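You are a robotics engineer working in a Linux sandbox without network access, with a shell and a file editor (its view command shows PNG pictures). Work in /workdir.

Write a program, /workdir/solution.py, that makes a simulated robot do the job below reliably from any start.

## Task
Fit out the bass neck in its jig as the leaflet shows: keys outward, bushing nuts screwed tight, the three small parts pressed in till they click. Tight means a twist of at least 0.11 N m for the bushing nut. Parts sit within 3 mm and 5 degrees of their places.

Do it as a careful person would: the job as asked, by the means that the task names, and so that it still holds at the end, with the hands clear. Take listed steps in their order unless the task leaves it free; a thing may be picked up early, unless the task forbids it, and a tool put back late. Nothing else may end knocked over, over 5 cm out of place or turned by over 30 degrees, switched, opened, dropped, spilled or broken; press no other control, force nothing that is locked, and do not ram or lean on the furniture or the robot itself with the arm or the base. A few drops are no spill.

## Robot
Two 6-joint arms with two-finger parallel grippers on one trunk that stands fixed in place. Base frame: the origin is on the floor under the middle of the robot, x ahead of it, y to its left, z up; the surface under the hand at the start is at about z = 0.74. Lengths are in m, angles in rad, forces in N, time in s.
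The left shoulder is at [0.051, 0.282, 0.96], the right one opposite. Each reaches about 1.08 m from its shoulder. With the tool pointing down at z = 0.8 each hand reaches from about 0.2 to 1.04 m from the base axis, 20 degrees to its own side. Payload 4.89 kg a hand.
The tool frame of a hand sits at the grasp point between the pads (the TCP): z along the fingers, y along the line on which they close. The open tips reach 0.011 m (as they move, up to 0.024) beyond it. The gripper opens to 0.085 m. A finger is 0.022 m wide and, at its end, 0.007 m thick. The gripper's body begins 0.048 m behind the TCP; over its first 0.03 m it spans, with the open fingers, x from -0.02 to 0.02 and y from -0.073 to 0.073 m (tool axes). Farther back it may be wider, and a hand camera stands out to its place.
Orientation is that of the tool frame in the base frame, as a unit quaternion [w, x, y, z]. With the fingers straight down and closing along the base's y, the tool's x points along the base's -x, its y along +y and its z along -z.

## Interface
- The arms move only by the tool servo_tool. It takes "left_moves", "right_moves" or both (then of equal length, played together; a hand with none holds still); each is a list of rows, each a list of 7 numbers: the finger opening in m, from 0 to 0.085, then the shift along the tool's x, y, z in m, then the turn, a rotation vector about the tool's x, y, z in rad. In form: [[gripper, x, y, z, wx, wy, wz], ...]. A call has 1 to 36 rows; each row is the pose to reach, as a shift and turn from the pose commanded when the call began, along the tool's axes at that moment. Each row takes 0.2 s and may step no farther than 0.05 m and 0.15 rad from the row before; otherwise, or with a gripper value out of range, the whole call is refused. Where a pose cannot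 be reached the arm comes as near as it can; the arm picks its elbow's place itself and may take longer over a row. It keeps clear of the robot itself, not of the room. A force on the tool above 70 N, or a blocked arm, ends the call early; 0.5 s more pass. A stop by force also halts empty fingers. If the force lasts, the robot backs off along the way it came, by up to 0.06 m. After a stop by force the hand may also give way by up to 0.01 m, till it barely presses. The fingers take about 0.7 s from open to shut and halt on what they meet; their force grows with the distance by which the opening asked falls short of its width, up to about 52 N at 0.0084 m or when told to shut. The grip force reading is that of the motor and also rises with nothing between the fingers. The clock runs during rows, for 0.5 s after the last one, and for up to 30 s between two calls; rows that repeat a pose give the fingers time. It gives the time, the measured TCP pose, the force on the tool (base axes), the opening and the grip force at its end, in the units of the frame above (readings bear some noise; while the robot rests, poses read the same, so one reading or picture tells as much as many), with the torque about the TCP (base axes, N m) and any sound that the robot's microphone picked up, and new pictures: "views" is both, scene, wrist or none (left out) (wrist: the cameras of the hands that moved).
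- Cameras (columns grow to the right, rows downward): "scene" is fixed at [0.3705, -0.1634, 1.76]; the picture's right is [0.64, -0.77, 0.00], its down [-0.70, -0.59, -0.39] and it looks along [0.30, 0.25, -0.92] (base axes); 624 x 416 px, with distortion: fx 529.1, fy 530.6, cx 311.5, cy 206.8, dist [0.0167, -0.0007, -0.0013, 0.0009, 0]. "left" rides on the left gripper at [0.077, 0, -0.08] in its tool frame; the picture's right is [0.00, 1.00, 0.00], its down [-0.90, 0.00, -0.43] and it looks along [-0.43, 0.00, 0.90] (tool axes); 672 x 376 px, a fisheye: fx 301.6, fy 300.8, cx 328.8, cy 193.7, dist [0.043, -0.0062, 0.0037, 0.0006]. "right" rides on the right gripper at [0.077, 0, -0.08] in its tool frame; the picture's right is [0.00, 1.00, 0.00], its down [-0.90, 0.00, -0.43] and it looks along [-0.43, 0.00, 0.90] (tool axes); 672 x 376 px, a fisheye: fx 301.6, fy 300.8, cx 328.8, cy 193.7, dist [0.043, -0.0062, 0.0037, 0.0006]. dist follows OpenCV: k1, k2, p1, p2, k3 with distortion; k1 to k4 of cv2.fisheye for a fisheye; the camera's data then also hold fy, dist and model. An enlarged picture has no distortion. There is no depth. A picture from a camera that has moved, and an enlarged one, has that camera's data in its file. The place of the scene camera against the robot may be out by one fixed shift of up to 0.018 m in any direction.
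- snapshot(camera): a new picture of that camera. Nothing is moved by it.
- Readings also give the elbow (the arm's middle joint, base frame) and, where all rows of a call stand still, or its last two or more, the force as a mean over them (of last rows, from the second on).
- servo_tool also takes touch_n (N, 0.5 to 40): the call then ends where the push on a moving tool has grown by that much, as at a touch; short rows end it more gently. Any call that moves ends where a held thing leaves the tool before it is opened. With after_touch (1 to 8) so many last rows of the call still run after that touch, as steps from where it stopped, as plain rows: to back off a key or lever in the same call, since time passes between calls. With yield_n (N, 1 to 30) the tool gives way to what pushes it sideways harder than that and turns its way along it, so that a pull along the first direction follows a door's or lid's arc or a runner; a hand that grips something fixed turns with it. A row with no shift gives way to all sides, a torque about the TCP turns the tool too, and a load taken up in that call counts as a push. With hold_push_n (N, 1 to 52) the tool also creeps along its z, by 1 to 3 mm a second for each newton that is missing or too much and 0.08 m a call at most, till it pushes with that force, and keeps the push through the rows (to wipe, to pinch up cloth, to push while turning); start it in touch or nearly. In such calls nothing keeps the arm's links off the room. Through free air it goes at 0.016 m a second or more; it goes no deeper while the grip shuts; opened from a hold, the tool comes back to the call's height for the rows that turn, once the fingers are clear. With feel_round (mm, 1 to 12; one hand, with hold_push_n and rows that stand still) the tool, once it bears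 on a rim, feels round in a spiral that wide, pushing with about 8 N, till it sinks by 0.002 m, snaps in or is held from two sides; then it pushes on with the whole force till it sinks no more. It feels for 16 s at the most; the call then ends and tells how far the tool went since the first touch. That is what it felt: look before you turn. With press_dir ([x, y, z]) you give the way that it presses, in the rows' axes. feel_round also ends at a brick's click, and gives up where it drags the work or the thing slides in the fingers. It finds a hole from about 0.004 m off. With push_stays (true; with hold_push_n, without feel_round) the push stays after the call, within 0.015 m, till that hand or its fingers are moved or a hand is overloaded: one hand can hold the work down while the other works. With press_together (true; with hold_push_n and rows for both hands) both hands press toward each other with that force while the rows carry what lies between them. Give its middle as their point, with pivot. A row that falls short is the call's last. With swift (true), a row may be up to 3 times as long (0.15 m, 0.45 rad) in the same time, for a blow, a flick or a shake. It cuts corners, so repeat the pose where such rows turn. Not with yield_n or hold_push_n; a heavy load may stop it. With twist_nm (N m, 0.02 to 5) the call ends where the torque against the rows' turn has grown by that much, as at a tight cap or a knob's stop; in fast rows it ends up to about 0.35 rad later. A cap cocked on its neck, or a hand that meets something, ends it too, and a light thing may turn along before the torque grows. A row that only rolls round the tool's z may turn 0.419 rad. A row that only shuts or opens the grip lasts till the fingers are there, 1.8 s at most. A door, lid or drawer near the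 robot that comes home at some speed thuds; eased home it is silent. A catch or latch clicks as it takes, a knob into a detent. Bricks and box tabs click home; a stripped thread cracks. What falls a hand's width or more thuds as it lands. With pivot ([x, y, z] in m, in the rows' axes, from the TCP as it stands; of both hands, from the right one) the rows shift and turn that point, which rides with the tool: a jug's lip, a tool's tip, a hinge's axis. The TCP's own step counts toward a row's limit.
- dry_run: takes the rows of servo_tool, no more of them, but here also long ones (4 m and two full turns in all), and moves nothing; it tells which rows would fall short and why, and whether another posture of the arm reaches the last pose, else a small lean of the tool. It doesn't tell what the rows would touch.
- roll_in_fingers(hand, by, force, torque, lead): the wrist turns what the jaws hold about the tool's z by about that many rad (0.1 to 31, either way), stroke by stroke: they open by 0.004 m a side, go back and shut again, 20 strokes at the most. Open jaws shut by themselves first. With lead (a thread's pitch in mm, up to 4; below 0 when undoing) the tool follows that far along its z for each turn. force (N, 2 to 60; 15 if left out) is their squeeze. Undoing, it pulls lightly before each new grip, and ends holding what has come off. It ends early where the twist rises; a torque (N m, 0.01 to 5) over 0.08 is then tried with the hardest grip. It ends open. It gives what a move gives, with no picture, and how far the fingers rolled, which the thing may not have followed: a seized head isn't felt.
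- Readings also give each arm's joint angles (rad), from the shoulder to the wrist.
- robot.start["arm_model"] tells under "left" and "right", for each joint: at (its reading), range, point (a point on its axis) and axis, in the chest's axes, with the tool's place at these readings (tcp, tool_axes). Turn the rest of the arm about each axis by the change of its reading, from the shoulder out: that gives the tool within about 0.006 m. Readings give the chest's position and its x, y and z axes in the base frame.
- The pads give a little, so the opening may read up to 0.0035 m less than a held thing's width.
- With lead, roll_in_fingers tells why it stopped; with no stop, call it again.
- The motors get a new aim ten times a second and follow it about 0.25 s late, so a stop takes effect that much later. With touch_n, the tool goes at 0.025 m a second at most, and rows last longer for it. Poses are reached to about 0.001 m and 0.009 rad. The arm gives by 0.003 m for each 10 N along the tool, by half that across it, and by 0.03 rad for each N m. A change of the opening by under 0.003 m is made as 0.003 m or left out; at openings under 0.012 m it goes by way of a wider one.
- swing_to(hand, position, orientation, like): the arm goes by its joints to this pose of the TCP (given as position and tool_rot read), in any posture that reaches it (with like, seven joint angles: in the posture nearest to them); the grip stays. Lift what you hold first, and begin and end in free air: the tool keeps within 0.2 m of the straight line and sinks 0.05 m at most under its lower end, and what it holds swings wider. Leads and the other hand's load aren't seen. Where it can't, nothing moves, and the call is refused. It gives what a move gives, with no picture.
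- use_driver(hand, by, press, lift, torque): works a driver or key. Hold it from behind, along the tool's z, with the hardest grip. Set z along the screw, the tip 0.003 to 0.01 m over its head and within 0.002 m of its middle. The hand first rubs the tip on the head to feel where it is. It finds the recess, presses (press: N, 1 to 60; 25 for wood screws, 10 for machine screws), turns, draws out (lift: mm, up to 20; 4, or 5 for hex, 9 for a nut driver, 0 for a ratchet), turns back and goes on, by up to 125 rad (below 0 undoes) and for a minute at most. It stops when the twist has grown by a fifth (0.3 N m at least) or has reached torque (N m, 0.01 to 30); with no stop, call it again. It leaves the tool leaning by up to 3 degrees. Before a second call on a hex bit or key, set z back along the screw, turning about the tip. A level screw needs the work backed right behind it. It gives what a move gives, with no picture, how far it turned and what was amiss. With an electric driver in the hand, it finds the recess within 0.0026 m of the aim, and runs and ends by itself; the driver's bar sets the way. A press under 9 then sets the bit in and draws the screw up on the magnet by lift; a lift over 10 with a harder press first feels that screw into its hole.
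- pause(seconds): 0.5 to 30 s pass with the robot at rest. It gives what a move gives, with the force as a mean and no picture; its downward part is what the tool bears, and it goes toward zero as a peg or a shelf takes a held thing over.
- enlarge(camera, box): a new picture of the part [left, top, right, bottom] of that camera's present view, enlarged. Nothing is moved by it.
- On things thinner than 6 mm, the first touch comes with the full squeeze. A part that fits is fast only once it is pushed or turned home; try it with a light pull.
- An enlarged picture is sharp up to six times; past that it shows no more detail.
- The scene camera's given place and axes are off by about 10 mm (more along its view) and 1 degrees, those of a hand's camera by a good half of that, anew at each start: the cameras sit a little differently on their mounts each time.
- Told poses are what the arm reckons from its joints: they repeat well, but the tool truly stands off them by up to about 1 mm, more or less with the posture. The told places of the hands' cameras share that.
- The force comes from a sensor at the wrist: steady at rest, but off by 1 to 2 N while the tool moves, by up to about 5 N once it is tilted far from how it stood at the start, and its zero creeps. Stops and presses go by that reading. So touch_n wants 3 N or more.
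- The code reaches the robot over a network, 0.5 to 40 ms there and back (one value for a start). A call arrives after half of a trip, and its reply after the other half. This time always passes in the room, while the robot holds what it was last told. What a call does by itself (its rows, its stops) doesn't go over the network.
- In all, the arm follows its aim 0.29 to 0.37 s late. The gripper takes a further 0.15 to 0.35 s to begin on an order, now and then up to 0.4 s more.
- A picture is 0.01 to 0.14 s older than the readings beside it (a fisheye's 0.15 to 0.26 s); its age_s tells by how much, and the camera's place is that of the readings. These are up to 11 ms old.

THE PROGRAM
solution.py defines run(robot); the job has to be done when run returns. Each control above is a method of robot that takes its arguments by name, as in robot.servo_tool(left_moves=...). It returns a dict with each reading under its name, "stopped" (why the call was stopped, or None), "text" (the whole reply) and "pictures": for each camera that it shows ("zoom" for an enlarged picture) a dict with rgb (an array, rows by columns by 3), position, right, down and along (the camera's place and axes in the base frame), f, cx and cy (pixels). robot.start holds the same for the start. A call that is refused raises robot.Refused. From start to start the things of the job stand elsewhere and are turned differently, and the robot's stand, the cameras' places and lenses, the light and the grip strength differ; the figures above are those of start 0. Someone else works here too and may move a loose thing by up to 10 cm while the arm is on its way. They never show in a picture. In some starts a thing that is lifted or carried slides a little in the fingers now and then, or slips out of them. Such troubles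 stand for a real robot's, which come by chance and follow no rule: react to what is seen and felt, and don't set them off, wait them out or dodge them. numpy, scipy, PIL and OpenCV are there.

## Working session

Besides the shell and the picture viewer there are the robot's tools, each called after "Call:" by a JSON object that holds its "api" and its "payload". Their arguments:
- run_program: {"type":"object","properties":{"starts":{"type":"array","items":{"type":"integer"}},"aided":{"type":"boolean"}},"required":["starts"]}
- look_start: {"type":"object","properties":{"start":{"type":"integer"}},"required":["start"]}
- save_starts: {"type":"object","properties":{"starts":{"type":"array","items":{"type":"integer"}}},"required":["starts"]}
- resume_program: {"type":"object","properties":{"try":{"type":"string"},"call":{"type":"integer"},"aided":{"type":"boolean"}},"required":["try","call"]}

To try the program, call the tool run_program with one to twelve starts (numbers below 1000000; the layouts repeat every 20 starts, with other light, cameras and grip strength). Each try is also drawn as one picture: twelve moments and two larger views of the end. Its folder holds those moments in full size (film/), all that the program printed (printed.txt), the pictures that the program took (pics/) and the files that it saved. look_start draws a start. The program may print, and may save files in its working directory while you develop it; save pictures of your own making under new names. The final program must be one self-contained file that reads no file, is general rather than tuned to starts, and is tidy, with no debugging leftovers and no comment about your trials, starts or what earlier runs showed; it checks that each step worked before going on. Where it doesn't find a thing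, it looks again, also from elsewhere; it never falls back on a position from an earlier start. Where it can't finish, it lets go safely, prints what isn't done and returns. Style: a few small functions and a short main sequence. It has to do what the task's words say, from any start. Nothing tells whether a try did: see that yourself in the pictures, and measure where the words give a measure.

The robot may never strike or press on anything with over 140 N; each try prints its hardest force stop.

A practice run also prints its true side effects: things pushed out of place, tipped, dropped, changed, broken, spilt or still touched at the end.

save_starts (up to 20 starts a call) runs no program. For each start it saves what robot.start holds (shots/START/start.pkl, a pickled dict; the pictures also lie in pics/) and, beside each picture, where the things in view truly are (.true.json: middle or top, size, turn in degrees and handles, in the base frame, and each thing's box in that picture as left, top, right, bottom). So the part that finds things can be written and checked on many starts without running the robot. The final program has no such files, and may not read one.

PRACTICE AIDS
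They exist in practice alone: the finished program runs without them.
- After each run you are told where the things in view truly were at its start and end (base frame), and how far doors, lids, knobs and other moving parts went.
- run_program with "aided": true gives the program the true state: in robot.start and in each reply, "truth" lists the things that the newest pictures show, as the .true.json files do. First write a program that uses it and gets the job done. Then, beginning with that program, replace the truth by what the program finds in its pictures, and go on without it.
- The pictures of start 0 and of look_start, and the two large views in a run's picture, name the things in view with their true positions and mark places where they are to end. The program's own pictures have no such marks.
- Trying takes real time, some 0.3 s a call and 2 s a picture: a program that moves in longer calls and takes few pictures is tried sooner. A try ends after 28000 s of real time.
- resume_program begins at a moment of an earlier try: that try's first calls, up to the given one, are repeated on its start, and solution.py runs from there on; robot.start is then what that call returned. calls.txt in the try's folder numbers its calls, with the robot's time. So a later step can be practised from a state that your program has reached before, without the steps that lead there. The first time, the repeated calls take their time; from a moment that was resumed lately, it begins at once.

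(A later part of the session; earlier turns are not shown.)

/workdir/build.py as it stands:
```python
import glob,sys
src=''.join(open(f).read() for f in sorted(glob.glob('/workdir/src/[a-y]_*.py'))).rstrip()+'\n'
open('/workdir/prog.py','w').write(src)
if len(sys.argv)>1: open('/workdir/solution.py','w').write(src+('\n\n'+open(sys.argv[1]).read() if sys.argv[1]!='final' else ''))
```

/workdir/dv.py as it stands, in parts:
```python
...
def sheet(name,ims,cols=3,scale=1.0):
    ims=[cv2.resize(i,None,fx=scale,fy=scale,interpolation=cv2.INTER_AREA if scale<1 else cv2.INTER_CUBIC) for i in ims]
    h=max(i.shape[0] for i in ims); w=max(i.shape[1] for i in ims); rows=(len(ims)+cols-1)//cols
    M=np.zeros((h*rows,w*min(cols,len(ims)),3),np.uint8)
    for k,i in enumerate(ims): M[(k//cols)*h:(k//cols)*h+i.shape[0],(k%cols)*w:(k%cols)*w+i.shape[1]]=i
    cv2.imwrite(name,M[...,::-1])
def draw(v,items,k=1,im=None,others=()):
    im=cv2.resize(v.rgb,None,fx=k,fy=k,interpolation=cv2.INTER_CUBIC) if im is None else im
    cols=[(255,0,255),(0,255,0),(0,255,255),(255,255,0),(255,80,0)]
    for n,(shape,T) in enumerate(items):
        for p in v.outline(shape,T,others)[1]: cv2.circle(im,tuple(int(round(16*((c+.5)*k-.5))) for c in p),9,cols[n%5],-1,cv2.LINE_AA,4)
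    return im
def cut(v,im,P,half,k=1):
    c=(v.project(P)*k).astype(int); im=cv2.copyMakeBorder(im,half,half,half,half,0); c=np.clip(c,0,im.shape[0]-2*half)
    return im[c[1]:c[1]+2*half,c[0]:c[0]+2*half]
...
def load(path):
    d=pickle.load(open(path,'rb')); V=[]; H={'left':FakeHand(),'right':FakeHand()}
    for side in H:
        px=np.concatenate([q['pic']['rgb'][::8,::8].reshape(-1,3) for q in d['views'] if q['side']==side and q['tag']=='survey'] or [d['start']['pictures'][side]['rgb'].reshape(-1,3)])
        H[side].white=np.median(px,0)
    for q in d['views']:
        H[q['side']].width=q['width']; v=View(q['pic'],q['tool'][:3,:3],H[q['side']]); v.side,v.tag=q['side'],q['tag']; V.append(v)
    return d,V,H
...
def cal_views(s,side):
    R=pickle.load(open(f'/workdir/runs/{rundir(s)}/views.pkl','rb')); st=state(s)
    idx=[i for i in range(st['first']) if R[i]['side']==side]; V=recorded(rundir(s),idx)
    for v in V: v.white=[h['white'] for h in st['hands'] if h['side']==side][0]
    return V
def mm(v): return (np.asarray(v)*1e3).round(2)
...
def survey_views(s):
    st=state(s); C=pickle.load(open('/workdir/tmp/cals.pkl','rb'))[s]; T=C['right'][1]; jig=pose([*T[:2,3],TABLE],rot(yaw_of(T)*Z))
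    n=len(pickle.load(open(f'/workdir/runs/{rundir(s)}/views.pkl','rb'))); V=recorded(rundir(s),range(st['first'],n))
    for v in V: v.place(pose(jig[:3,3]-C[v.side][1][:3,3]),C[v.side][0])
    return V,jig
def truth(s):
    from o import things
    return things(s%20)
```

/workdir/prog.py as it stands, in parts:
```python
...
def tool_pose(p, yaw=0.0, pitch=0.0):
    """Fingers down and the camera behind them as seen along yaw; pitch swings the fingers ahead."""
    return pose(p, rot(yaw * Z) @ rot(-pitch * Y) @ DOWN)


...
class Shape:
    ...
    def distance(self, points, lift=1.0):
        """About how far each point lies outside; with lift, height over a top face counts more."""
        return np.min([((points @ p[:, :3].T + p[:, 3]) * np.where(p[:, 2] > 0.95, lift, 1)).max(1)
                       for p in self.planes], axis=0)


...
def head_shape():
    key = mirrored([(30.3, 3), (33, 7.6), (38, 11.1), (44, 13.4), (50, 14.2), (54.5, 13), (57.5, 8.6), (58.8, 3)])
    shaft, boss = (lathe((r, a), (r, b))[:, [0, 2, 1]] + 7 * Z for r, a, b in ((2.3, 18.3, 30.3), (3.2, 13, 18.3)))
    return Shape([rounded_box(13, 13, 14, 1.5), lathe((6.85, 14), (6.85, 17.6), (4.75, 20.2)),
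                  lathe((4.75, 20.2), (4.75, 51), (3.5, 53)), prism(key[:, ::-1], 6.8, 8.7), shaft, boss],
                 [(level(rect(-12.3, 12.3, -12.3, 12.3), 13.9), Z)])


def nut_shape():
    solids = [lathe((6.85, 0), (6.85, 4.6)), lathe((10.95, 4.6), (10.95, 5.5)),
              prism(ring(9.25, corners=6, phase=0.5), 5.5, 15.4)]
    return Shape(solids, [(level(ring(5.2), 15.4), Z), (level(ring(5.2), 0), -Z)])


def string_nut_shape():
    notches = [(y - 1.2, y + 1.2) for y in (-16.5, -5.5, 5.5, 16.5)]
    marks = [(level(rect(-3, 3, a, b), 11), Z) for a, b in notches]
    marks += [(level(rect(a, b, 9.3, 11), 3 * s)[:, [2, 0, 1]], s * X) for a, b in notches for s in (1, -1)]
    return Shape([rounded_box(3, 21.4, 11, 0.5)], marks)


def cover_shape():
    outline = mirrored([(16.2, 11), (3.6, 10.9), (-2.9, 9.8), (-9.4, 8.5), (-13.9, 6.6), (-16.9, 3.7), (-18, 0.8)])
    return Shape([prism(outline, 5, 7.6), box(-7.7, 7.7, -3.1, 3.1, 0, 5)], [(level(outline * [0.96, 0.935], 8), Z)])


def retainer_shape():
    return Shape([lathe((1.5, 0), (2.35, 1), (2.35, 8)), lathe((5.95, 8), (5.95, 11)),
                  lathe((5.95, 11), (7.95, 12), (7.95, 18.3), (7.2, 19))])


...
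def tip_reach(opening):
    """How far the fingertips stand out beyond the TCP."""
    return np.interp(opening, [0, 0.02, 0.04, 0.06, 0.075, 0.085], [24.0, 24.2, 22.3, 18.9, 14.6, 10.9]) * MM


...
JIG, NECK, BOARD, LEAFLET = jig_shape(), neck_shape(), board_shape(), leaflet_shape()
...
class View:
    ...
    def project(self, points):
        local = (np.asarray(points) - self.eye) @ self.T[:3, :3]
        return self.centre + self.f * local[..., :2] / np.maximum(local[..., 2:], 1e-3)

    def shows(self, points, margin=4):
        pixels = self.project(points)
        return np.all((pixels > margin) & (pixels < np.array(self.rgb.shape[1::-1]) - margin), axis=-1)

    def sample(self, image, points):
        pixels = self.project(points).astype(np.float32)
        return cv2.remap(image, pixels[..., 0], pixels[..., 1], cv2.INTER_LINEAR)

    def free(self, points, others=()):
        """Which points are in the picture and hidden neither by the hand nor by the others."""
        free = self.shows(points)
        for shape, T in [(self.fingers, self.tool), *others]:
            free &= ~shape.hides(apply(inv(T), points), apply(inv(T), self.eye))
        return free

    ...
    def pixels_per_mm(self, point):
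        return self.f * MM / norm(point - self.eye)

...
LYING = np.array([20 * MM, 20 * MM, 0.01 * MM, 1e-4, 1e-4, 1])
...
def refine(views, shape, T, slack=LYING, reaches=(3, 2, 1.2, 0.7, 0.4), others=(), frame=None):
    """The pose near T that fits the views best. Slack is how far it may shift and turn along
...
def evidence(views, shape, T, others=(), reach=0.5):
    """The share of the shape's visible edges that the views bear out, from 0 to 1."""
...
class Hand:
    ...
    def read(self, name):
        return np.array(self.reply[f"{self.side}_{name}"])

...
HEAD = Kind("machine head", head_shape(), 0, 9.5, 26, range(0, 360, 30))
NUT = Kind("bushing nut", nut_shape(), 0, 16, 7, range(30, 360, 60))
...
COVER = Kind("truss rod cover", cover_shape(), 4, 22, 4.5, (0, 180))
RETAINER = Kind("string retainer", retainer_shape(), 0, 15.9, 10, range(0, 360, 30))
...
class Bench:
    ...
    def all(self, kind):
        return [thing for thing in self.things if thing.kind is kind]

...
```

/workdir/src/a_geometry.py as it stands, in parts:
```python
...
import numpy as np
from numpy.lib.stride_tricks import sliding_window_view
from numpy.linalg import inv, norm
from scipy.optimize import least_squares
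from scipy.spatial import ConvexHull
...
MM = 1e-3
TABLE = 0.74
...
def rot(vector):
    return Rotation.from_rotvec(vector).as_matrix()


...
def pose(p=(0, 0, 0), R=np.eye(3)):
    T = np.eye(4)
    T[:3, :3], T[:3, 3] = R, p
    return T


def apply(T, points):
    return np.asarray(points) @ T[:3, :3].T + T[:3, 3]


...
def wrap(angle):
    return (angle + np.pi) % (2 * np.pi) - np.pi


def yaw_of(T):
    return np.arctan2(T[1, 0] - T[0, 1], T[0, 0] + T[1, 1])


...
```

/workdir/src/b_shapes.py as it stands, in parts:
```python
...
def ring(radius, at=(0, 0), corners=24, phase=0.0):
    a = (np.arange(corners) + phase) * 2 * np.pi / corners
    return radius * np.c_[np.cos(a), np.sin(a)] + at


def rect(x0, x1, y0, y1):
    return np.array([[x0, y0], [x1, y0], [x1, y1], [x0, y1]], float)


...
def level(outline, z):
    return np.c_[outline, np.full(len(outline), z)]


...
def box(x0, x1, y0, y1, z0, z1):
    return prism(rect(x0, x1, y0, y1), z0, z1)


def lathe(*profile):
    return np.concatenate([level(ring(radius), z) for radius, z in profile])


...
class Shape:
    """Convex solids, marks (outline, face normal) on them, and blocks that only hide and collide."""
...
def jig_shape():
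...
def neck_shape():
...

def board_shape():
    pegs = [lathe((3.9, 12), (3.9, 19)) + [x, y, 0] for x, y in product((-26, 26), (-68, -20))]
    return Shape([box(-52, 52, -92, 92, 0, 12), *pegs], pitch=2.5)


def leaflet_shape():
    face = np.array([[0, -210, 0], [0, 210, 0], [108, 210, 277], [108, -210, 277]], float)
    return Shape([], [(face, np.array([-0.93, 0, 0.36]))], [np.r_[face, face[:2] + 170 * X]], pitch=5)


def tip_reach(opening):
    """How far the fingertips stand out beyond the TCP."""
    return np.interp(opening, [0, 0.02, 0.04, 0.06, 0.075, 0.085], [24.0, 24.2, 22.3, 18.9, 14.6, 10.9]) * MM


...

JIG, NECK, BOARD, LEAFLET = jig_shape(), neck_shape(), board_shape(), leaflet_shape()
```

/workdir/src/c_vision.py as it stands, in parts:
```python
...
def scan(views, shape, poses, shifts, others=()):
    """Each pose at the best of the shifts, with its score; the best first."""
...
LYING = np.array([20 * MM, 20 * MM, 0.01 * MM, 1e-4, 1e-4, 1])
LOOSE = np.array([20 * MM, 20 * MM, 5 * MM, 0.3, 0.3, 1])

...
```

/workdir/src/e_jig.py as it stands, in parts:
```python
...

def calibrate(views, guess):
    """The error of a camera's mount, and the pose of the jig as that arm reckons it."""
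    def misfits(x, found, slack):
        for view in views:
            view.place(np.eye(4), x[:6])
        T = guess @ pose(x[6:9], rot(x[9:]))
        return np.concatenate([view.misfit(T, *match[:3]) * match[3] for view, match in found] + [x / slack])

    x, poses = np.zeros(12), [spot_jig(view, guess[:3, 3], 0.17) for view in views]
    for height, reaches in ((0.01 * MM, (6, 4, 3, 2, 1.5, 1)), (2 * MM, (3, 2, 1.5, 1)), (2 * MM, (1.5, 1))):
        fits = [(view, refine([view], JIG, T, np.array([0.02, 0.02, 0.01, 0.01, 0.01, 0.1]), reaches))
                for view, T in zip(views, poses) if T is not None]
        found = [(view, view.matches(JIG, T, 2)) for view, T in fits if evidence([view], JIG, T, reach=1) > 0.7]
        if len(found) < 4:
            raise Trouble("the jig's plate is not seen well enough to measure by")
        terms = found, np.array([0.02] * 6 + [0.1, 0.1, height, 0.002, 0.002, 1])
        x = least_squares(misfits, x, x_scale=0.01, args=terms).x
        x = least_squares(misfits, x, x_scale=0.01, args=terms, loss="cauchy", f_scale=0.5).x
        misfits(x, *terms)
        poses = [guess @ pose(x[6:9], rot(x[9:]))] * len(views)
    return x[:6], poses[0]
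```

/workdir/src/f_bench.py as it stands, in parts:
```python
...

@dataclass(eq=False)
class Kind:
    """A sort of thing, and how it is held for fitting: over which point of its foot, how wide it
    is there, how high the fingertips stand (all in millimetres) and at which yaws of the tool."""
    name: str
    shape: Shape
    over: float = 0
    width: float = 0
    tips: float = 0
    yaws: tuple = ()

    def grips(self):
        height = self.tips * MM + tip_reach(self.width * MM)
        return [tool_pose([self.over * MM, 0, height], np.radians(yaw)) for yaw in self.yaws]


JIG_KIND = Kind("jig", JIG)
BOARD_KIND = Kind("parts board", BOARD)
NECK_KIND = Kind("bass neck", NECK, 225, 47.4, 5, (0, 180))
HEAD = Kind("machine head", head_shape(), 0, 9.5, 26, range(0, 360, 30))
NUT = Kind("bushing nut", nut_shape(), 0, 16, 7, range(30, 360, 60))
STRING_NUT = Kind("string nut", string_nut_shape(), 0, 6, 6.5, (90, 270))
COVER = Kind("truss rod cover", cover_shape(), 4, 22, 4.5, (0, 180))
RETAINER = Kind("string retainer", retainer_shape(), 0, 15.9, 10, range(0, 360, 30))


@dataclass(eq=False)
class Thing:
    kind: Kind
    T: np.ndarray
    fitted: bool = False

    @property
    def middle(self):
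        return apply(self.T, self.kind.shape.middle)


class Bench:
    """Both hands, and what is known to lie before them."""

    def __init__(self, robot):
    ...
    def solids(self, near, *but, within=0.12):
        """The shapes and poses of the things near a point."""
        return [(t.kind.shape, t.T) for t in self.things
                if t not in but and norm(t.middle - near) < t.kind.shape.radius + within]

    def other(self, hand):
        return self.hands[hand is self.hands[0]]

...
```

View /workdir/tmp/m.png

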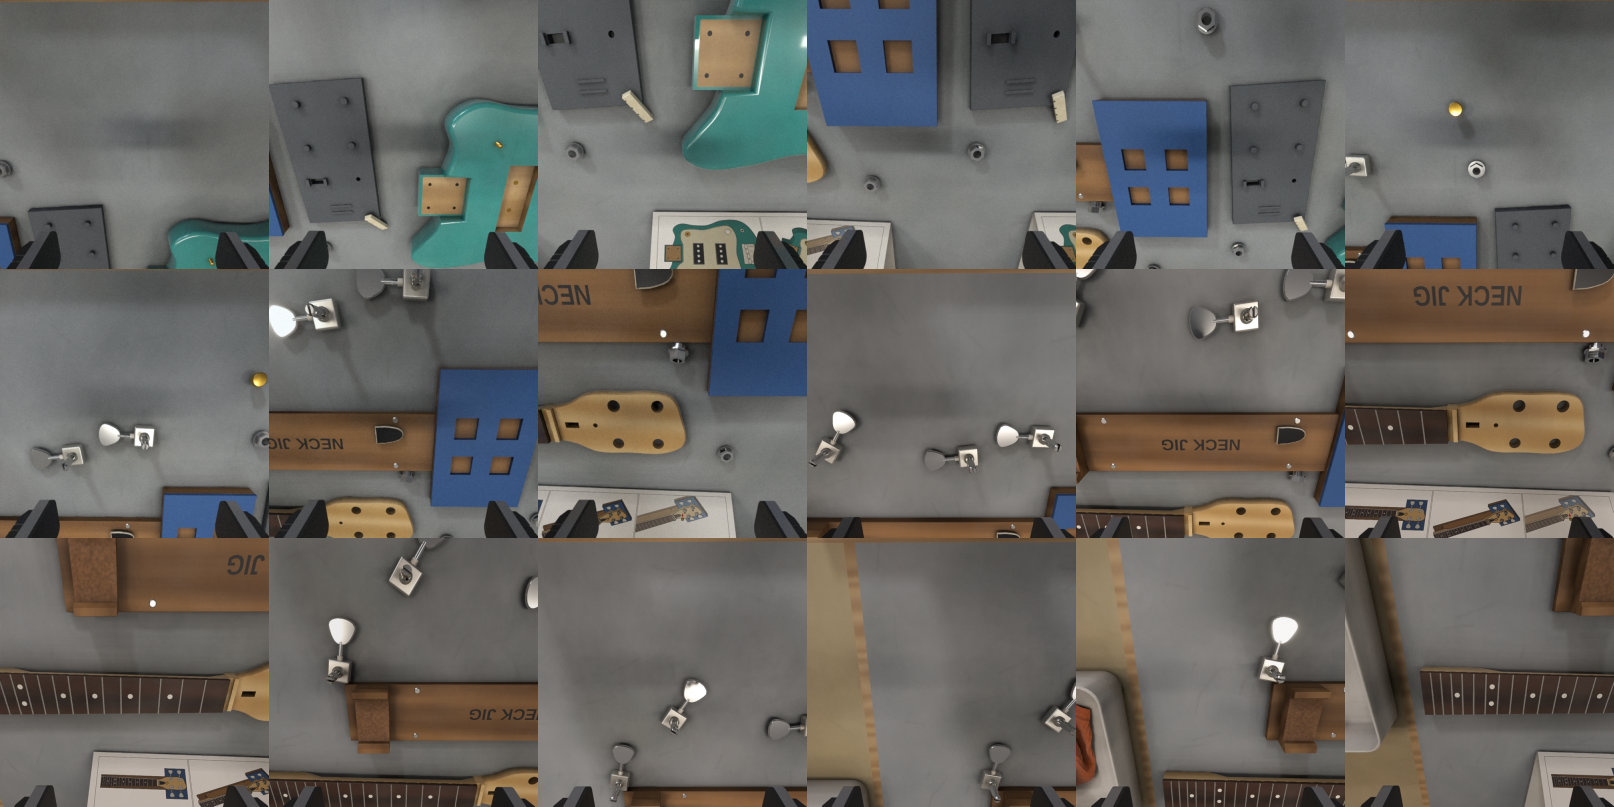

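```bash
cd /workdir && cp src/e_jig.py tmp/e_jig_colour.py && python3 - <<'E'
s=open('src/e_jig.py').read()
a=s.index("def calibrate")
s='''# ---------------------------------------------------------------- the bench from above

CELL = 3 * MM


def plan(views, middle, half, others=()):
    """A level grid round a point, and the edges that the views show on it, as complex numbers
    whose angle is twice that of the edge's normal."""
    x, y = (np.arange(-round(reach / CELL) * 2, round(reach / CELL) * 2 + 1) * CELL / 2 for reach in half)
    grid = middle + np.stack([*np.meshgrid(x, y), np.zeros((len(y), len(x)))], -1)
    layers, count = [], 0
    for view in views:
        seen = view.shows(grid)
        seen[seen] = view.free(grid[seen], others)
        seen = cv2.erode(seen.astype(np.float32), np.ones((5, 5)))
        image = view.sample(cv2.GaussianBlur(view.image, (0, 0), 0.5 * view.pixels_per_mm(middle)), grid)
        edges = np.sum((cv2.Sobel(image, -1, 1, 0, scale=0.25) + 1j * cv2.Sobel(image, -1, 0, 1, scale=0.25)) ** 2, 2)
        layers.append(seen * edges / (abs(edges) + 0.5))
        count = count + seen
    return grid[::2, ::2], np.array(layers) / np.maximum(count, 1)


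def spot(views, shape, middle, half, yaws):
    """Poses on the table at which the outline of a big thing matches the views, the best first."""
    grid, layers = plan(views, middle, half)
    edges = gaussian_filter(layers.sum(0), 2)[::2, ::2]
    size = [fft.next_fast_len(n + round(shape.radius / CELL)) for n in edges.shape]
    spectrum, found = fft.fft2(edges, size), []
    points, spans = shape.edges(100 * Z)
    for yaw in yaws:
        T = pose(R=rot(yaw * Z)) @ pose(-shape.middle * [1, 1, 0])
        along, stamp = spans @ T[:2, :3].T @ [1, 1j], np.zeros(size, np.complex64)
        cells = np.round(apply(T, points) / CELL).astype(int)
        np.add.at(stamp, (cells[:, 1] % size[0], cells[:, 0] % size[1]), -along ** 2 / (abs(along) + 1e-9))
        score = fft.ifft2(spectrum * fft.fft2(stamp).conj()).real[:len(edges), :edges.shape[1]]
        found.append((score.max(), pose([*grid.reshape(-1, 3)[score.argmax(), :2], TABLE]) @ T))
    return [T for _, T in sorted(found, key=lambda entry: -entry[0])]


def find_big(views, shape, middle, half, slack=LYING, yaws=np.radians(np.arange(0, 360, 2))):
    """The pose of a big thing that lies within half of the middle, and the evidence for it."""
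    fits = [refine(views, shape, T, slack, (6, 4, 3, 2, 1.5, 1)) for T in spot(views, shape, middle, half, yaws)[:4]]
    return max(((evidence(views, shape, T, reach=1), T) for T in fits), key=lambda entry: entry[0])


'''+s[a:]
open('src/e_jig.py','w').write(s)
s=open('src/a_geometry.py').read()
s=s.replace("from numpy.lib.stride_tricks import sliding_window_view\n","").replace("from scipy.optimize","from scipy import fft\nfrom scipy.ndimage import gaussian_filter, maximum_filter\nfrom scipy.optimize")
open('src/a_geometry.py','w').write(s)
E
python3 build.py; cat > t1.py <<'E'
from dv import *
from multiprocessing import Pool
def one(s):
    V,J=survey_views(s); txt=''; out={}; t=time.time()
    for name,sh,z in (('bass neck',NECK,.02),('parts board',BOARD,.012)):
        e,T=find_big(V,sh,J[:3,3]+[-.02,-.14,z],(.36,.56)); tr=[t for t in truth(s) if t['name']==name][0]; out[name]=T
        txt+=f"{name} {e:.2f} {mm(apply(T,sh.middle)-tr['centre'])[:2].round(1)} {np.degrees(wrap(yaw_of(T)-np.radians(tr['yaw']))):.1f} | "
    txt+='%.0fs '%(time.time()-t)
    for side in ('right','left'):
        v=cal_views(s,side)[0]; e,T=find_big([v],JIG,v.target+.024*Z,(.35,.4),np.array([0.02, 0.02, 0.01, 0.01, 0.01, 0.1])); txt+=f"jig {e:.2f} {mm(T[:3,3]-J[:3,3]).round()} {np.degrees(yaw_of(T)):.0f} "
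    print(s,txt,flush=True); return out
if __name__=='__main__':
    cv2.setNumThreads(1)
    pickle.dump(dict(zip(range(20,40),Pool(2).map(one,range(20,40),1))),open('tmp/bigs.pkl','wb'))
E
time OMP_NUM_THREADS=1 python3 t1.py
```

```text
21 bass neck 0.87 [ 0.8 -1.8] 0.1 | parts board 0.74 [-0.4 -1.8] -0.0 | 9s jig 0.93 [ 1. -5. -2.] -90 jig 0.94 [-3. 10. -8.] -90 
20 bass neck 0.80 [-0.1  0.3] -0.2 | parts board 0.78 [-1.3  0.9] -0.1 | 9s jig 0.94 [ 2.  0. -5.] -90 jig 0.93 [ 2. -4.  5.] -91 
22 bass neck 0.81 [0.7 0.4] 0.2 | parts board 0.74 [0.7 1. ] -0.2 | 9s jig 0.94 [-0.  6. -5.] -90 jig 0.94 [-1. -2.  4.] -90 
23 bass neck 0.78 [1.  0.7] 0.3 | parts board 0.70 [0.3 2.1] -0.4 | 9s jig 0.94 [ 2. -4. -6.] -90 jig 0.95 [  3.   2. -11.] -91 
24 bass neck 0.78 [1.2 2. ] -0.1 | parts board 0.77 [0.4 2.2] 0.0 | 10s jig 0.95 [3. 5. 4.] -90 jig 0.95 [ 8. -8. -8.] -90 
25 bass neck 0.86 [-0.1 -0.5] -0.5 | parts board 0.73 [-1.8  0. ] -0.2 | 10s jig 0.95 [  4.  -1. -10.] -90 jig 0.95 [ 4. -5.  1.] -90 
27 bass neck 0.84 [-0.2 -0.1] -0.1 | parts board 0.66 [-0.9  1.2] -0.2 | 9s jig 0.92 [ 3. -3. -9.] -90 jig 0.92 [-4. -6.  1.] -90 
26 bass neck 0.84 [-1.2 -1. ] -0.3 | parts board 0.73 [-1.5 -0.3] -0.4 | 9s jig 0.95 [  0.   0. -12.] -90 jig 0.94 [-3.  3. -2.] -90 
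28 bass neck 0.83 [-0.3  0.1] -0.0 | parts board 0.73 [-0.4  0.9] -0.1 | 9s jig 0.93 [ 3.  2. -2.] -90 jig 0.95 [-6.  3.  0.] -90 
29 bass neck 0.80 [ 2.4 -0.4] -0.2 | parts board 0.61 [1.4 0.5] 0.0 | 9s jig 0.92 [-3.  3. -0.] -90 jig 0.90 [-4.  5. -2.] -90 
30 bass neck 0.82 [-1.4 -2.2] -0.5 | parts board 0.73 [-2.6 -1.6] -0.5 | 8s jig 0.92 [  4.   1. -14.] -90 jig 0.94 [ 15.   8. -11.] -90 
31 bass neck 0.82 [ 0.1 -1.3] -0.2 | parts board 0.68 [-0.5 -1.5] -0.6 | 8s jig 0.93 [ 3. -8. -1.] -89 jig 0.92 [-2. -2. -7.] -90 
32 bass neck 0.85 [ 1.8 -1.1] -0.1 | parts board 0.76 [-0.2 -0.2] 0.5 | 8s jig 0.96 [  6.   1. -11.] -90 jig 0.96 [-4. -3.  4.] -90 
33 bass neck 0.85 [2.5 0.6] -0.0 | parts board 0.74 [1.3 1.4] -0.4 | 8s jig 0.95 [ -8.  -1. -11.] -91 jig 0.95 [ 1. -4.  4.] -90 
34 bass neck 0.85 [ 3.  -1.4] -0.2 | parts board 0.69 [2.6 0.1] 0.4 | 8s jig 0.95 [-0. -1.  2.] -90 jig 0.83 [-1. 11. -3.] -89 
35 bass neck 0.81 [-0.8  0.3] -0.3 | parts board 0.46 [ 194.9 -498.4] -89.3 | 8s jig 0.89 [ 2.  2. -1.] -90 jig 0.86 [-1. -1.  4.] -90 
36 bass neck 0.85 [-0.4 -1.4] 0.2 | parts board 0.75 [-1.3 -1.2] -179.6 | 9s jig 0.92 [ 1.  0. -2.] -91 jig 0.93 [-5.  1. -2.] -90 
37 bass neck 0.84 [0.1 0.5] -0.1 | parts board 0.73 [-1.   0.8] -0.4 | 9s jig 0.93 [ -4.   3. -10.] -90 jig 0.93 [-1. -1. -8.] -90 
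39 bass neck 0.85 [-0.1  2. ] 0.3 | parts board 0.73 [-0.2  2. ] -0.3 | 10s jig 0.94 [ 5.  6. -0.] -90 jig 0.95 [ -5.   2. -10.] -90 
38 bass neck 0.80 [-0.2  2. ] -0.2 | parts board 0.73 [-0.9  1.2] -0.1 | 10s jig 0.93 [-8. -0.  5.] -90 jig 0.95 [-5. -4.  8.] -90 
real	1m52.912s
user	3m33.652s
sys	0m9.106s
```

```bash
cd /workdir && cat > t1.py <<'E'
from dv import *
B=pickle.load(open('tmp/bigs.pkl','rb'))
ims=[]
for s in (20,27,39):
    V,J=survey_views(s); T=B[s]['parts board']
    V=[v for v in V if v.shows(apply(T,[[0,50,12],[0,90,12],[40,50,12],[-40,50,12]]*np.array(MM))).all()]
    for v in sorted(V,key=lambda v:norm(v.eye-T[:3,3]))[:2]:
        u,w=np.meshgrid(np.arange(-60,60,.4),np.arange(100,-100,-.4)); P=apply(T,np.stack([u,w,0*u+12],-1)*MM)
        im=v.sample(v.rgb,P); im=(255*(im/160.).clip(0,1)**.8).astype(np.uint8)
        for k in range(-80,100,20): cv2.putText(im,str(k),(0,int((100-k)/.4)+4),0,.35,(255,255,0)); cv2.line(im,(22,int((100-k)/.4)),(30,int((100-k)/.4)),(255,255,0))
        for k in range(-40,60,20): cv2.putText(im,str(k),(int((k+60)/.4)-8,495),0,.35,(255,255,0)); cv2.line(im,(int((k+60)/.4),476),(int((k+60)/.4),484),(255,255,0))
        ims.append(im); print(s,mm(apply(inv(T),v.eye)))
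sheet('tmp/m.png',ims[:5],5,1)
E
python3 t1.py
```

```text
20 [-71.64 -25.23 275.83]
20 [ 97.69 -24.66 276.22]
27 [ 63.96  23.24 279.78]
27 [-105.75   28.83  279.68]
39 [ 79.17  27.97 283.08]
39 [-90.74  39.39 282.48]
```

View /workdir/tmp/m.png

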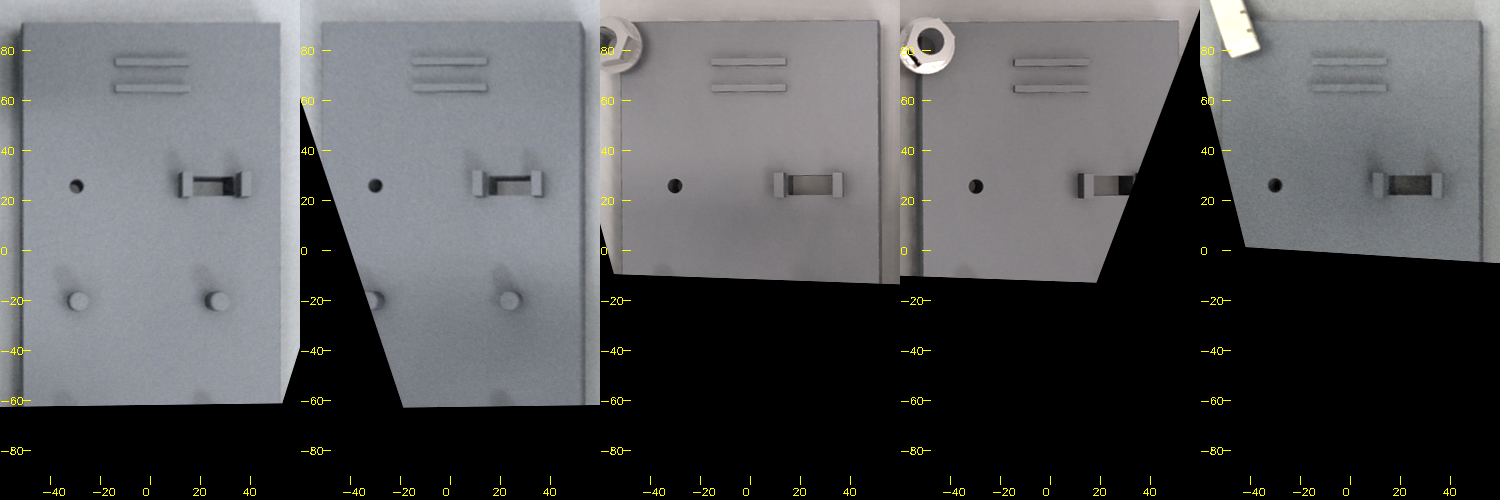

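```bash
cd /workdir && python3 - <<'E'
s=open('src/b_shapes.py').read()
a=s.index("def board_shape"); b=s.index("def tip_reach")
s=s[:a]+'''def board_shape():
    pegs = [lathe((3.9, 12), (3.9, 19)) + [x, y, 0] for x, y in product((-26, 26), (-68, -20))]
    rails = [box(-15, 15, y, y + 3, 12, 15) for y in (63.5, 73.5)] + [box(x, x + 4, 21, 31, 12, 18) for x in (11, 33)]
    holes = [(level(outline, 12), Z) for outline in (rect(15, 33, 22, 30), ring(2.8, (-30, 26), 12))]
    return Shape([box(-52, 52, -92, 92, 0, 12), *pegs, *rails], holes, pitch=2.5)


'''+s[b:]
s=s.replace("JIG, NECK, BOARD, LEAFLET = jig_shape(), neck_shape(), board_shape(), leaflet_shape()","JIG, NECK, BOARD = jig_shape(), neck_shape(), board_shape()")
open('src/b_shapes.py','w').write(s)
E
python3 build.py; python3 - <<'E'
from dv import *
for k,com in ((HEAD,(0,4.3,12.3)),(HEAD,(0,8,16)),(NUT,(0,0,8.6)),(COVER,(.5,0,5.6)),(RETAINER,(0,0,13.4))):
    P=k.shape.points/MM; com=np.array(com); rng=np.random.default_rng(0); out=[]
    H=ConvexHull(P); N=H.equations[:,:3]
    d=rng.normal(size=(400,3)); d/=norm(d,axis=1)[:,None]
    for step in np.geomspace(.05,.0005,1500):
        q=(P-com)[np.argmax(d@(P-com).T,1)]; g=q-(q*d).sum(1)[:,None]*d; d-=step*.3*g/(norm(g,axis=1)[:,None]+1e-9); d/=norm(d,axis=1)[:,None]
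    tilt=np.degrees(np.arccos(-d[:,2])); az=np.degrees(np.arctan2(d[:,1],abs(d[:,0])))*(tilt>3)*(tilt<177)*(k in(HEAD,COVER))
    u,c=np.unique(np.c_[tilt.round(0),(az/3).round()*3],axis=0,return_counts=True); print(k.name,[(tuple(a.tolist()),int(n)) for a,n in zip(u,c) if n>3])
E
```

```text
machine head [((0.0, -0.0), 100), ((90.0, -90.0), 18), ((102.0, -90.0), 40), ((102.0, -0.0), 223)]
machine head [((0.0, 0.0), 78), ((102.0, -90.0), 53), ((102.0, -0.0), 250), ((141.0, 78.0), 7), ((141.0, 90.0), 4)]
bushing nut [((0.0, 0.0), 38), ((49.0, -0.0), 91), ((100.0, -0.0), 62), ((107.0, -0.0), 132), ((180.0, 0.0), 77)]
truss rod cover [((0.0, 0.0), 80), ((32.0, -90.0), 46), ((32.0, 90.0), 56), ((90.0, -81.0), 20), ((90.0, 81.0), 16), ((180.0, 0.0), 177)]
string retainer [((64.0, -0.0), 157), ((90.0, -0.0), 137), ((180.0, -0.0), 103)]
```

```bash
cd /workdir && python3 - <<'E'
s=open('src/e_jig.py').read()
s=s.replace("def spot(views, shape, middle, half, yaws):","def spot(views, shape, middle, half, others):").replace("grid, layers = plan(views, middle, half)","grid, layers = plan(views, middle, half, others)")
s=s.replace("    for yaw in yaws:\n        T = pose(R=rot(yaw * Z)) @","    for yaw in np.radians(np.arange(0, 360, 2)):\n        T = pose(R=rot(yaw * Z)) @")
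s=s.replace("slack=LYING, yaws=np.radians(np.arange(0, 360, 2))):","slack=LYING, others=()):").replace("(6, 4, 3, 2, 1.5, 1)) for T in spot(views, shape, middle, half, yaws)[:4]]","(6, 4, 3, 2, 1.5, 1))\n            for T in spot(views, shape, middle, half, others)[:6]]")
open('src/e_jig.py','w').write(s)
s=open('src/f_bench.py').read()
a=s.index("@dataclass(eq=False)\nclass Kind"); b=s.index("@dataclass(eq=False)\nclass Thing")
s=s[:a]+'''@dataclass(eq=False)
class Kind:
    """A sort of thing. Lies lists its ways to rest: the tilt, the side that is down and the range of
    yaws that look different. It is held for fitting over a point of its x axis, where it has the given
    width, with the fingertips at the height tips and the tool at one of the yaws. Millimetres and degrees."""
    name: str
    shape: Shape
    count: int = 1
    lies: tuple = ()
    over: float = 0
    width: float = 0
    tips: float = 0
    yaws: tuple = ()

    def grips(self):
        height = self.tips * MM + tip_reach(self.width * MM)
        return [tool_pose([self.over * MM, 0, height], np.radians(yaw)) for yaw in self.yaws]

    def rests(self, tilt, down, span):
        """The poses in which it rests in one way on the level z = 0, with its axis over the origin."""
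        R = rot(np.radians(tilt) * Y) @ rot(-np.radians(down) * Z)
        T = pose([*-R[:2, 2] * self.shape.middle[2], -(self.shape.points @ R[2]).min()], R)
        step = min(0.3, 4.5 * MM / norm(apply(T, self.shape.points)[:, :2], axis=1).max())
        return [pose(R=rot(yaw * Z)) @ T for yaw in np.arange(0, np.radians(span), step)]


JIG_KIND = Kind("jig", JIG)
BOARD_KIND = Kind("parts board", BOARD)
NECK_KIND = Kind("bass neck", NECK, 1, (), 225, 47.4, 5, (0, 180))
HEAD = Kind("machine head", head_shape(), 4, ((0, 0, 360), (102, 0, 360), (102, 180, 360), (100, -90, 360)),
            0, 9.5, 26, range(0, 360, 30))
NUT = Kind("bushing nut", nut_shape(), 4, ((0, 0, 60), (180, 0, 60), (109, 0, 360), (55, 0, 360)),
           0, 16, 7.5, range(30, 360, 60))
STRING_NUT = Kind("string nut", string_nut_shape(), 1, ((90, 0, 360), (0, 0, 180), (180, 0, 180)),
                  0, 6, 7, (90, 270))
COVER = Kind("truss rod cover", cover_shape(), 1, ((0, 0, 360), (180, 0, 360)),
             4, 22, 4.5, (0, 180))
RETAINER = Kind("string retainer", retainer_shape(), 1, ((0, 0, 1), (180, 0, 1), (90, 0, 360), (64, 0, 360)),
                0, 15.9, 10, range(0, 360, 30))
PARTS = HEAD, NUT, STRING_NUT, COVER, RETAINER


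'''+s[b:]
s=s.replace('''    def other(self''','''    def levels(self, near, *but):
        """The heights of the tops on which a part at this place may rest."""
        points = level(near[:2] + np.r_[ring(0.012, corners=8), [[0, 0]]], TABLE + 0.1)
        tops = np.full(len(points), TABLE)
        for thing in self.things:
            if thing.kind not in PARTS and thing not in but:
                for height in TABLE + np.array([12, 24, 46.3, 56.4]) * MM:
                    below = apply(inv(thing.T), np.c_[points[:, :2], np.full(len(points), height - 1.5 * MM)])
                    tops[thing.kind.shape.distance(below) < 0] = height
        return np.unique(tops)

    def other(self''')
open('src/f_bench.py','w').write(s)
s=open('src/g_survey.py').read()
s+='''def spots(bench, views, middle, half):
    """Places where the views show a small cluster of edges that no known big thing explains, the likeliest first."""
    grid, layers = plan(views, middle, half)
    busy = abs(layers).sum(0)[::2, ::2]
    known = np.zeros(busy.shape, np.uint8)
    for thing in bench.things:
        if thing.kind not in PARTS:
            points = apply(thing.T, thing.kind.shape.samples[:, :3])
            for u, v in np.round((points - grid[0, 0])[:, :2] / CELL).astype(int):
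                cv2.circle(known, (int(u), int(v)), 1, 1, -1)
    busy *= 1 - known
    lump = gaussian_filter(busy, 2.3) - gaussian_filter(busy, 7)
    peaks = (lump == maximum_filter(lump, 7)) & (lump > 0.02)
    return grid[peaks][np.argsort(-lump[peaks])], np.sort(lump[peaks])[::-1]


def identify(bench, views, kind, near, spread, lies, *but):
    """The pose near a point in which a kind of part fits the views best, and the evidence for it."""
    shape, others = kind.shape, bench.solids(near, *but, within=0.05)
    ticks = np.arange(-spread, spread, 1.3 * MM)
    fits = []
    for lie in lies:
        found = []
        for height in bench.levels(near):
            poses = [pose([*near[:2], height]) @ T for T in kind.rests(*lie)]
            found += scan(views, shape, poses, level(list(product(ticks, ticks)), 0))
        for score, T in sorted(found, key=lambda entry: -entry[0])[:2]:
            if score<.12: continue
            T = refine(views, shape, T, RESTING, (2, 1.4, 1, 0.7), others)
            fits.append((evidence(views, shape, T, others), score, T))
    return max(fits, key=lambda entry: entry[0]) if fits else (0,0,None)


'''
open('src/g_survey.py','w').write(s)
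s=open('src/c_vision.py').read()
s=s.replace("LOOSE = np","RESTING = np.array([20 * MM, 20 * MM, 0.7 * MM, 0.04, 0.04, 1])\nLOOSE = np")
open('src/c_vision.py','w').write(s)
E
python3 build.py; cat >> dv.py <<'E'
def bench_of(s,J):
    B=pickle.load(open('/workdir/tmp/bigs.pkl','rb'))[s]; b=Bench.__new__(Bench); b.hands=[]
    b.things=[Thing(JIG_KIND,J,True),Thing(NECK_KIND,B['bass neck']),Thing(BOARD_KIND,B['parts board'])]; return b
SMALL={k.name:k for k in PARTS}
E
cat > t1.py <<'E'
from dv import *
from multiprocessing import Pool
def one(s):
    V,J=survey_views(s); txt=''; out={}; oth=[(JIG,J)]
    for name,sh,z in (('bass neck',NECK,.02),('parts board',BOARD,.01)):
        e,T=find_big(V,sh,J[:3,3]+[-.02,-.14,z],(.36,.56),others=oth); tr=[t for t in truth(s) if t['name']==name][0]; out[name]=T; oth.append((sh,T))
        txt+=f"{e:.2f} {norm(mm(apply(T,sh.middle)-tr['centre'])[:2]):.1f} {np.degrees(wrap(yaw_of(T)-np.radians(tr['yaw']))):.1f} | "
    b=Bench.__new__(Bench); b.things=[Thing(JIG_KIND,J,True),Thing(NECK_KIND,out['bass neck']),Thing(BOARD_KIND,out['parts board'])]
    P,L=spots(b,V,J[:3,3]+[-.03,-.14,.01],(.33,.5)); txt+=f'{len(P)} spots; '
    for t in truth(s):
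        if t['name'] in SMALL:
            c=np.array(t['centre'])
            if t['name']=='machine head': c-=rot(np.radians(t['yaw'])*Z)@[0,.023,0]
            d=norm((P-c)[:,:2],axis=1); k=d.argmin()
            if d[k]>.009 or L[k]<.06: txt+=f"{t['name']} d{d[k]*1e3:.0f} #{k} {L[k]:.3f}; "
    print(s,txt,flush=True); return out
if __name__=='__main__':
    cv2.setNumThreads(1)
    pickle.dump(dict(zip(range(20,40),Pool(2).map(one,range(20,40),1))),open('tmp/bigs.pkl','wb'))
E
time OMP_NUM_THREADS=1 python3 t1.py
```

```text
20 0.80 0.3 -0.2 | 0.76 1.7 -0.1 | 196 spots; string nut d13 #17 0.305; truss rod cover d17 #31 0.262; 
21 0.87 2.0 0.1 | 0.76 1.8 -0.0 | 201 spots; machine head d21 #9 0.361; string nut d17 #14 0.343; truss rod cover d12 #35 0.253; 
22 0.81 0.8 0.2 | 0.75 1.1 -0.1 | 209 spots; string nut d12 #19 0.280; truss rod cover d16 #29 0.252; 
23 0.78 1.2 0.3 | 0.71 2.1 -0.5 | 220 spots; string nut d14 #12 0.335; truss rod cover d13 #26 0.274; 
24 0.78 2.4 -0.1 | 0.78 2.2 0.0 | 208 spots; string nut d14 #13 0.322; truss rod cover d10 #20 0.287; 
25 0.86 0.5 -0.5 | 0.75 1.6 -0.2 | 203 spots; machine head d10 #11 0.355; machine head d13 #8 0.376; truss rod cover d20 #14 0.328; 
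27 0.84 0.2 -0.1 | 0.69 1.5 -0.1 | 193 spots; machine head d10 #9 0.353; string nut d20 #10 0.345; truss rod cover d18 #27 0.260; 
26 0.84 1.6 -0.3 | 0.74 1.5 -0.4 | 219 spots; string nut d13 #12 0.343; truss rod cover d16 #37 0.250; 
28 0.83 0.3 -0.0 | 0.75 1.0 -0.0 | 204 spots; string nut d16 #12 0.337; truss rod cover d18 #10 0.358; 
29 0.80 2.5 -0.2 | 0.64 1.4 0.1 | 214 spots; machine head d10 #10 0.365; string nut d15 #9 0.371; truss rod cover d17 #30 0.265; 
31 0.82 1.3 -0.2 | 0.68 1.7 -0.6 | 199 spots; string nut d15 #22 0.293; truss rod cover d16 #24 0.291; 
30 0.82 2.7 -0.5 | 0.74 2.9 -0.5 | 207 spots; machine head d10 #9 0.370; string nut d14 #11 0.357; truss rod cover d15 #21 0.288; 
32 0.85 2.1 -0.1 | 0.77 0.3 0.5 | 209 spots; string nut d11 #16 0.303; truss rod cover d15 #11 0.346; 
33 0.85 2.6 -0.0 | 0.75 1.9 -0.4 | 196 spots; string nut d15 #17 0.317; truss rod cover d14 #13 0.323; 
35 0.81 0.9 -0.3 | 0.65 2.1 -0.1 | 186 spots; machine head d11 #8 0.341; machine head d13 #16 0.304; string nut d11 #29 0.261; truss rod cover d13 #33 0.243; 
34 0.85 3.3 -0.2 | 0.73 2.4 0.4 | 211 spots; machine head d16 #12 0.336; machine head d14 #9 0.373; string nut d12 #13 0.322; truss rod cover d16 #8 0.374; 
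36 0.85 1.4 0.2 | 0.74 1.8 0.4 | 183 spots; string nut d11 #15 0.314; truss rod cover d11 #34 0.258; 
37 0.84 0.5 -0.1 | 0.72 1.3 -0.4 | 197 spots; machine head d10 #12 0.319; string nut d16 #25 0.271; truss rod cover d14 #29 0.267; 
39 0.85 2.0 0.3 | 0.74 2.0 -0.3 | 195 spots; machine head d10 #9 0.356; string nut d15 #17 0.299; truss rod cover d12 #18 0.299; 
38 0.80 2.1 -0.2 | 0.74 1.5 -0.0 | 216 spots; truss rod cover d16 #17 0.324; 
real	2m55.426s
user	5m40.284s
sys	0m5.991s
```

```bash
cd /workdir && python3 - <<'E'
s=open('src/g_survey.py').read()
s=s.replace("lump = gaussian_filter(busy, 2.3) - gaussian_filter(busy, 7)","lump = gaussian_filter(busy, 2.8) - gaussian_filter(busy, 9)").replace("(lump > 0.02)","(lump > 0.08)")
s=s.replace("    ticks = np.arange(-spread, spread, 1.3 * MM)\n","""    ticks = np.arange(-spread, spread, 1.5 * MM)
    views = [view for view in views if view.free(near + level(ring(0.02, corners=4), 0)).all()]
    views = sorted(views, key=lambda view: norm(view.project(near) - view.centre))[:3]
    if not views: return 0,0,None
""").replace("found += scan(views, shape","found += scan(views[:2], shape")
open('src/g_survey.py','w').write(s)
E
python3 build.py; cat > t2.py <<'E'
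from dv import *
from multiprocessing import Pool
def one(s):
    V,J=survey_views(s); b=bench_of(s,J); t0=time.time()
    P,L=spots(b,V,J[:3,3]+[-.03,-.14,.01],(.33,.5)); out=[]
    for p,l in list(zip(P,L))[:40]:
        for k in PARTS:
            e,sc,T=identify(b,V,k,p,min(k.shape.radius-.004,.02),k.lies if k in (NUT,STRING_NUT) else k.lies[:1])
            if T is None: continue
            c=apply(T,k.shape.middle); tr=min([t for t in truth(s) if t['name'] in SMALL],key=lambda t:norm(c-t['centre']))
            out.append((k.name,e,sc,T,p,l,tr['name'],norm(c-tr['centre'])))
    print(s,len(P),round(time.time()-t0),end=' | ')
    for k in PARTS:
        g=[o for o in out if o[0]==k.name]; good=[]
        for t in truth(s):
            if t['name']==k.name:
                q=[o for o in g if norm(apply(o[3],k.shape.middle)-t['centre'])<.005]; good.append(max([(o[1],o[2]) for o in q] or [(0,0)]))
        bad=[(o[1],o[2],o[6][:4] if o[7]<.04 else '') for o in g if not(o[6]==k.name and o[7]<.005)]
        w=max(bad or [(0,0,'')])
        print('%s %.2f/%.2f vs %.2f/%.2f%s'%(k.name[:4],*min(good),*w),end=' | ')
    print(flush=True); return out
if __name__=='__main__':
    cv2.setNumThreads(1); S=[int(a) for a in sys.argv[1:]] or range(20,40)
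    pickle.dump(dict(zip(S,Pool(2).map(one,S,1))),open('tmp/ident.pkl','wb'))
E
time OMP_NUM_THREADS=1 python3 t2.py 25 34 35 39
```

```text
25 107 86 | mach 0.60/0.43 vs 0.50/0.18 | bush 0.72/0.45 vs 0.68/0.34 | stri 0.75/0.46 vs 0.78/0.40 | trus 0.79/0.44 vs 0.67/0.32 | stri 0.77/0.60 vs 0.61/0.20 | 
34 110 87 | mach 0.60/0.37 vs 0.46/0.21 | bush 0.58/0.27 vs 0.63/0.35 | stri 0.82/0.44 vs 0.82/0.30 | trus 0.78/0.54 vs 0.59/0.33 | stri 0.75/0.62 vs 0.58/0.26 | 
39 109 83 | mach 0.55/0.41 vs 0.49/0.22 | bush 0.51/0.23 vs 0.73/0.33 | stri 0.00/0.00 vs 0.83/0.37 | trus 0.68/0.53 vs 0.64/0.35 | stri 0.67/0.53 vs 0.53/0.20 | 
35 113 85 | mach 0.58/0.40 vs 0.49/0.21 | bush 0.63/0.41 vs 0.73/0.36 | stri 0.79/0.40 vs 0.85/0.36 | trus 0.73/0.53 vs 0.65/0.37 | stri 0.71/0.59 vs 0.61/0.25 | 
real	2m53.297s
user	5m38.482s
sys	0m1.508s
```

```bash
cd /workdir && cat > t3.py <<'E'
from dv import *
D=pickle.load(open('tmp/ident.pkl','rb')); ims=[]
def tile(V,k,T,txt):
    c=apply(T,k.shape.middle); v=min([v for v in V if v.shows(c)],key=lambda v:norm(v.project(c)-v.centre))
    im=cut(v,draw(v,[(k.shape,T)],2),c,75,2).copy(); cv2.putText(im,txt,(2,12),0,.42,(0,255,0)); return im
for s in D:
    V,J=survey_views(s); row=[]
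    for k,n in ((NUT,3),(STRING_NUT,2),(COVER,1),(RETAINER,1)):
        g=sorted([o for o in D[s] if o[0]==k.name and not(o[6]==k.name and o[7]<.005)],key=lambda o:-o[2]-o[1])[:n]
        row+=[tile(V,k,o[3],f'{k.name[:4]} {o[1]:.2f} {o[2]:.2f}') for o in g]
    g=sorted([o for o in D[s] if o[0] in(NUT.name,STRING_NUT.name) and o[6]==o[0] and o[7]<.015],key=lambda o:o[2]+o[1])[:3]
    row+=[tile(V,SMALL[o[0]],o[3],f'TRUE {o[1]:.2f} {o[2]:.2f}') for o in g]; ims+=row
sheet('tmp/m.png',ims,10,1)
E
python3 t3.py
```

```text
(no output)
```

View /workdir/tmp/m.png

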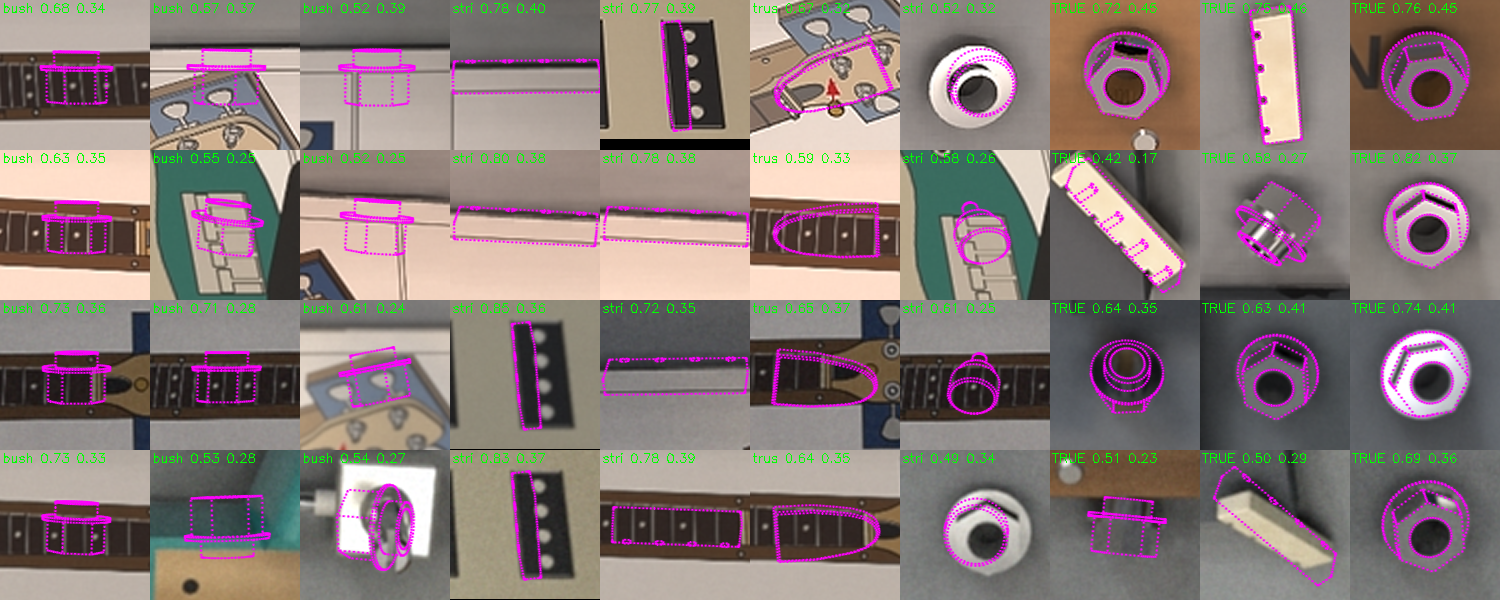

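```bash
cd /workdir && python3 - <<'E'
s=open('src/f_bench.py').read()
s=s.replace("((90, 0, 360), (0, 0, 180), (180, 0, 180)),","((90, 0, 360), (0, 0, 180), (180, 0, 180), (90, 25, 360), (90, -25, 360)),")
open('src/f_bench.py','w').write(s)
s=open('src/g_survey.py').read()
s=s.replace("view.centre))[:3]","view.centre))[:4]").replace("if not views: return","if len(views)<2: return").replace("ring(0.02, corners=4)","ring(0.015, corners=4)")
open('src/g_survey.py','w').write(s)
E
python3 build.py; OMP_NUM_THREADS=1 python3 t2.py > tmp/t2.log 2>&1; cat tmp/t2.log
```

```text
Still running in the background as job /tmp/bash_jobs.1000/af1cc5ab4b02 (pid 4102).
```

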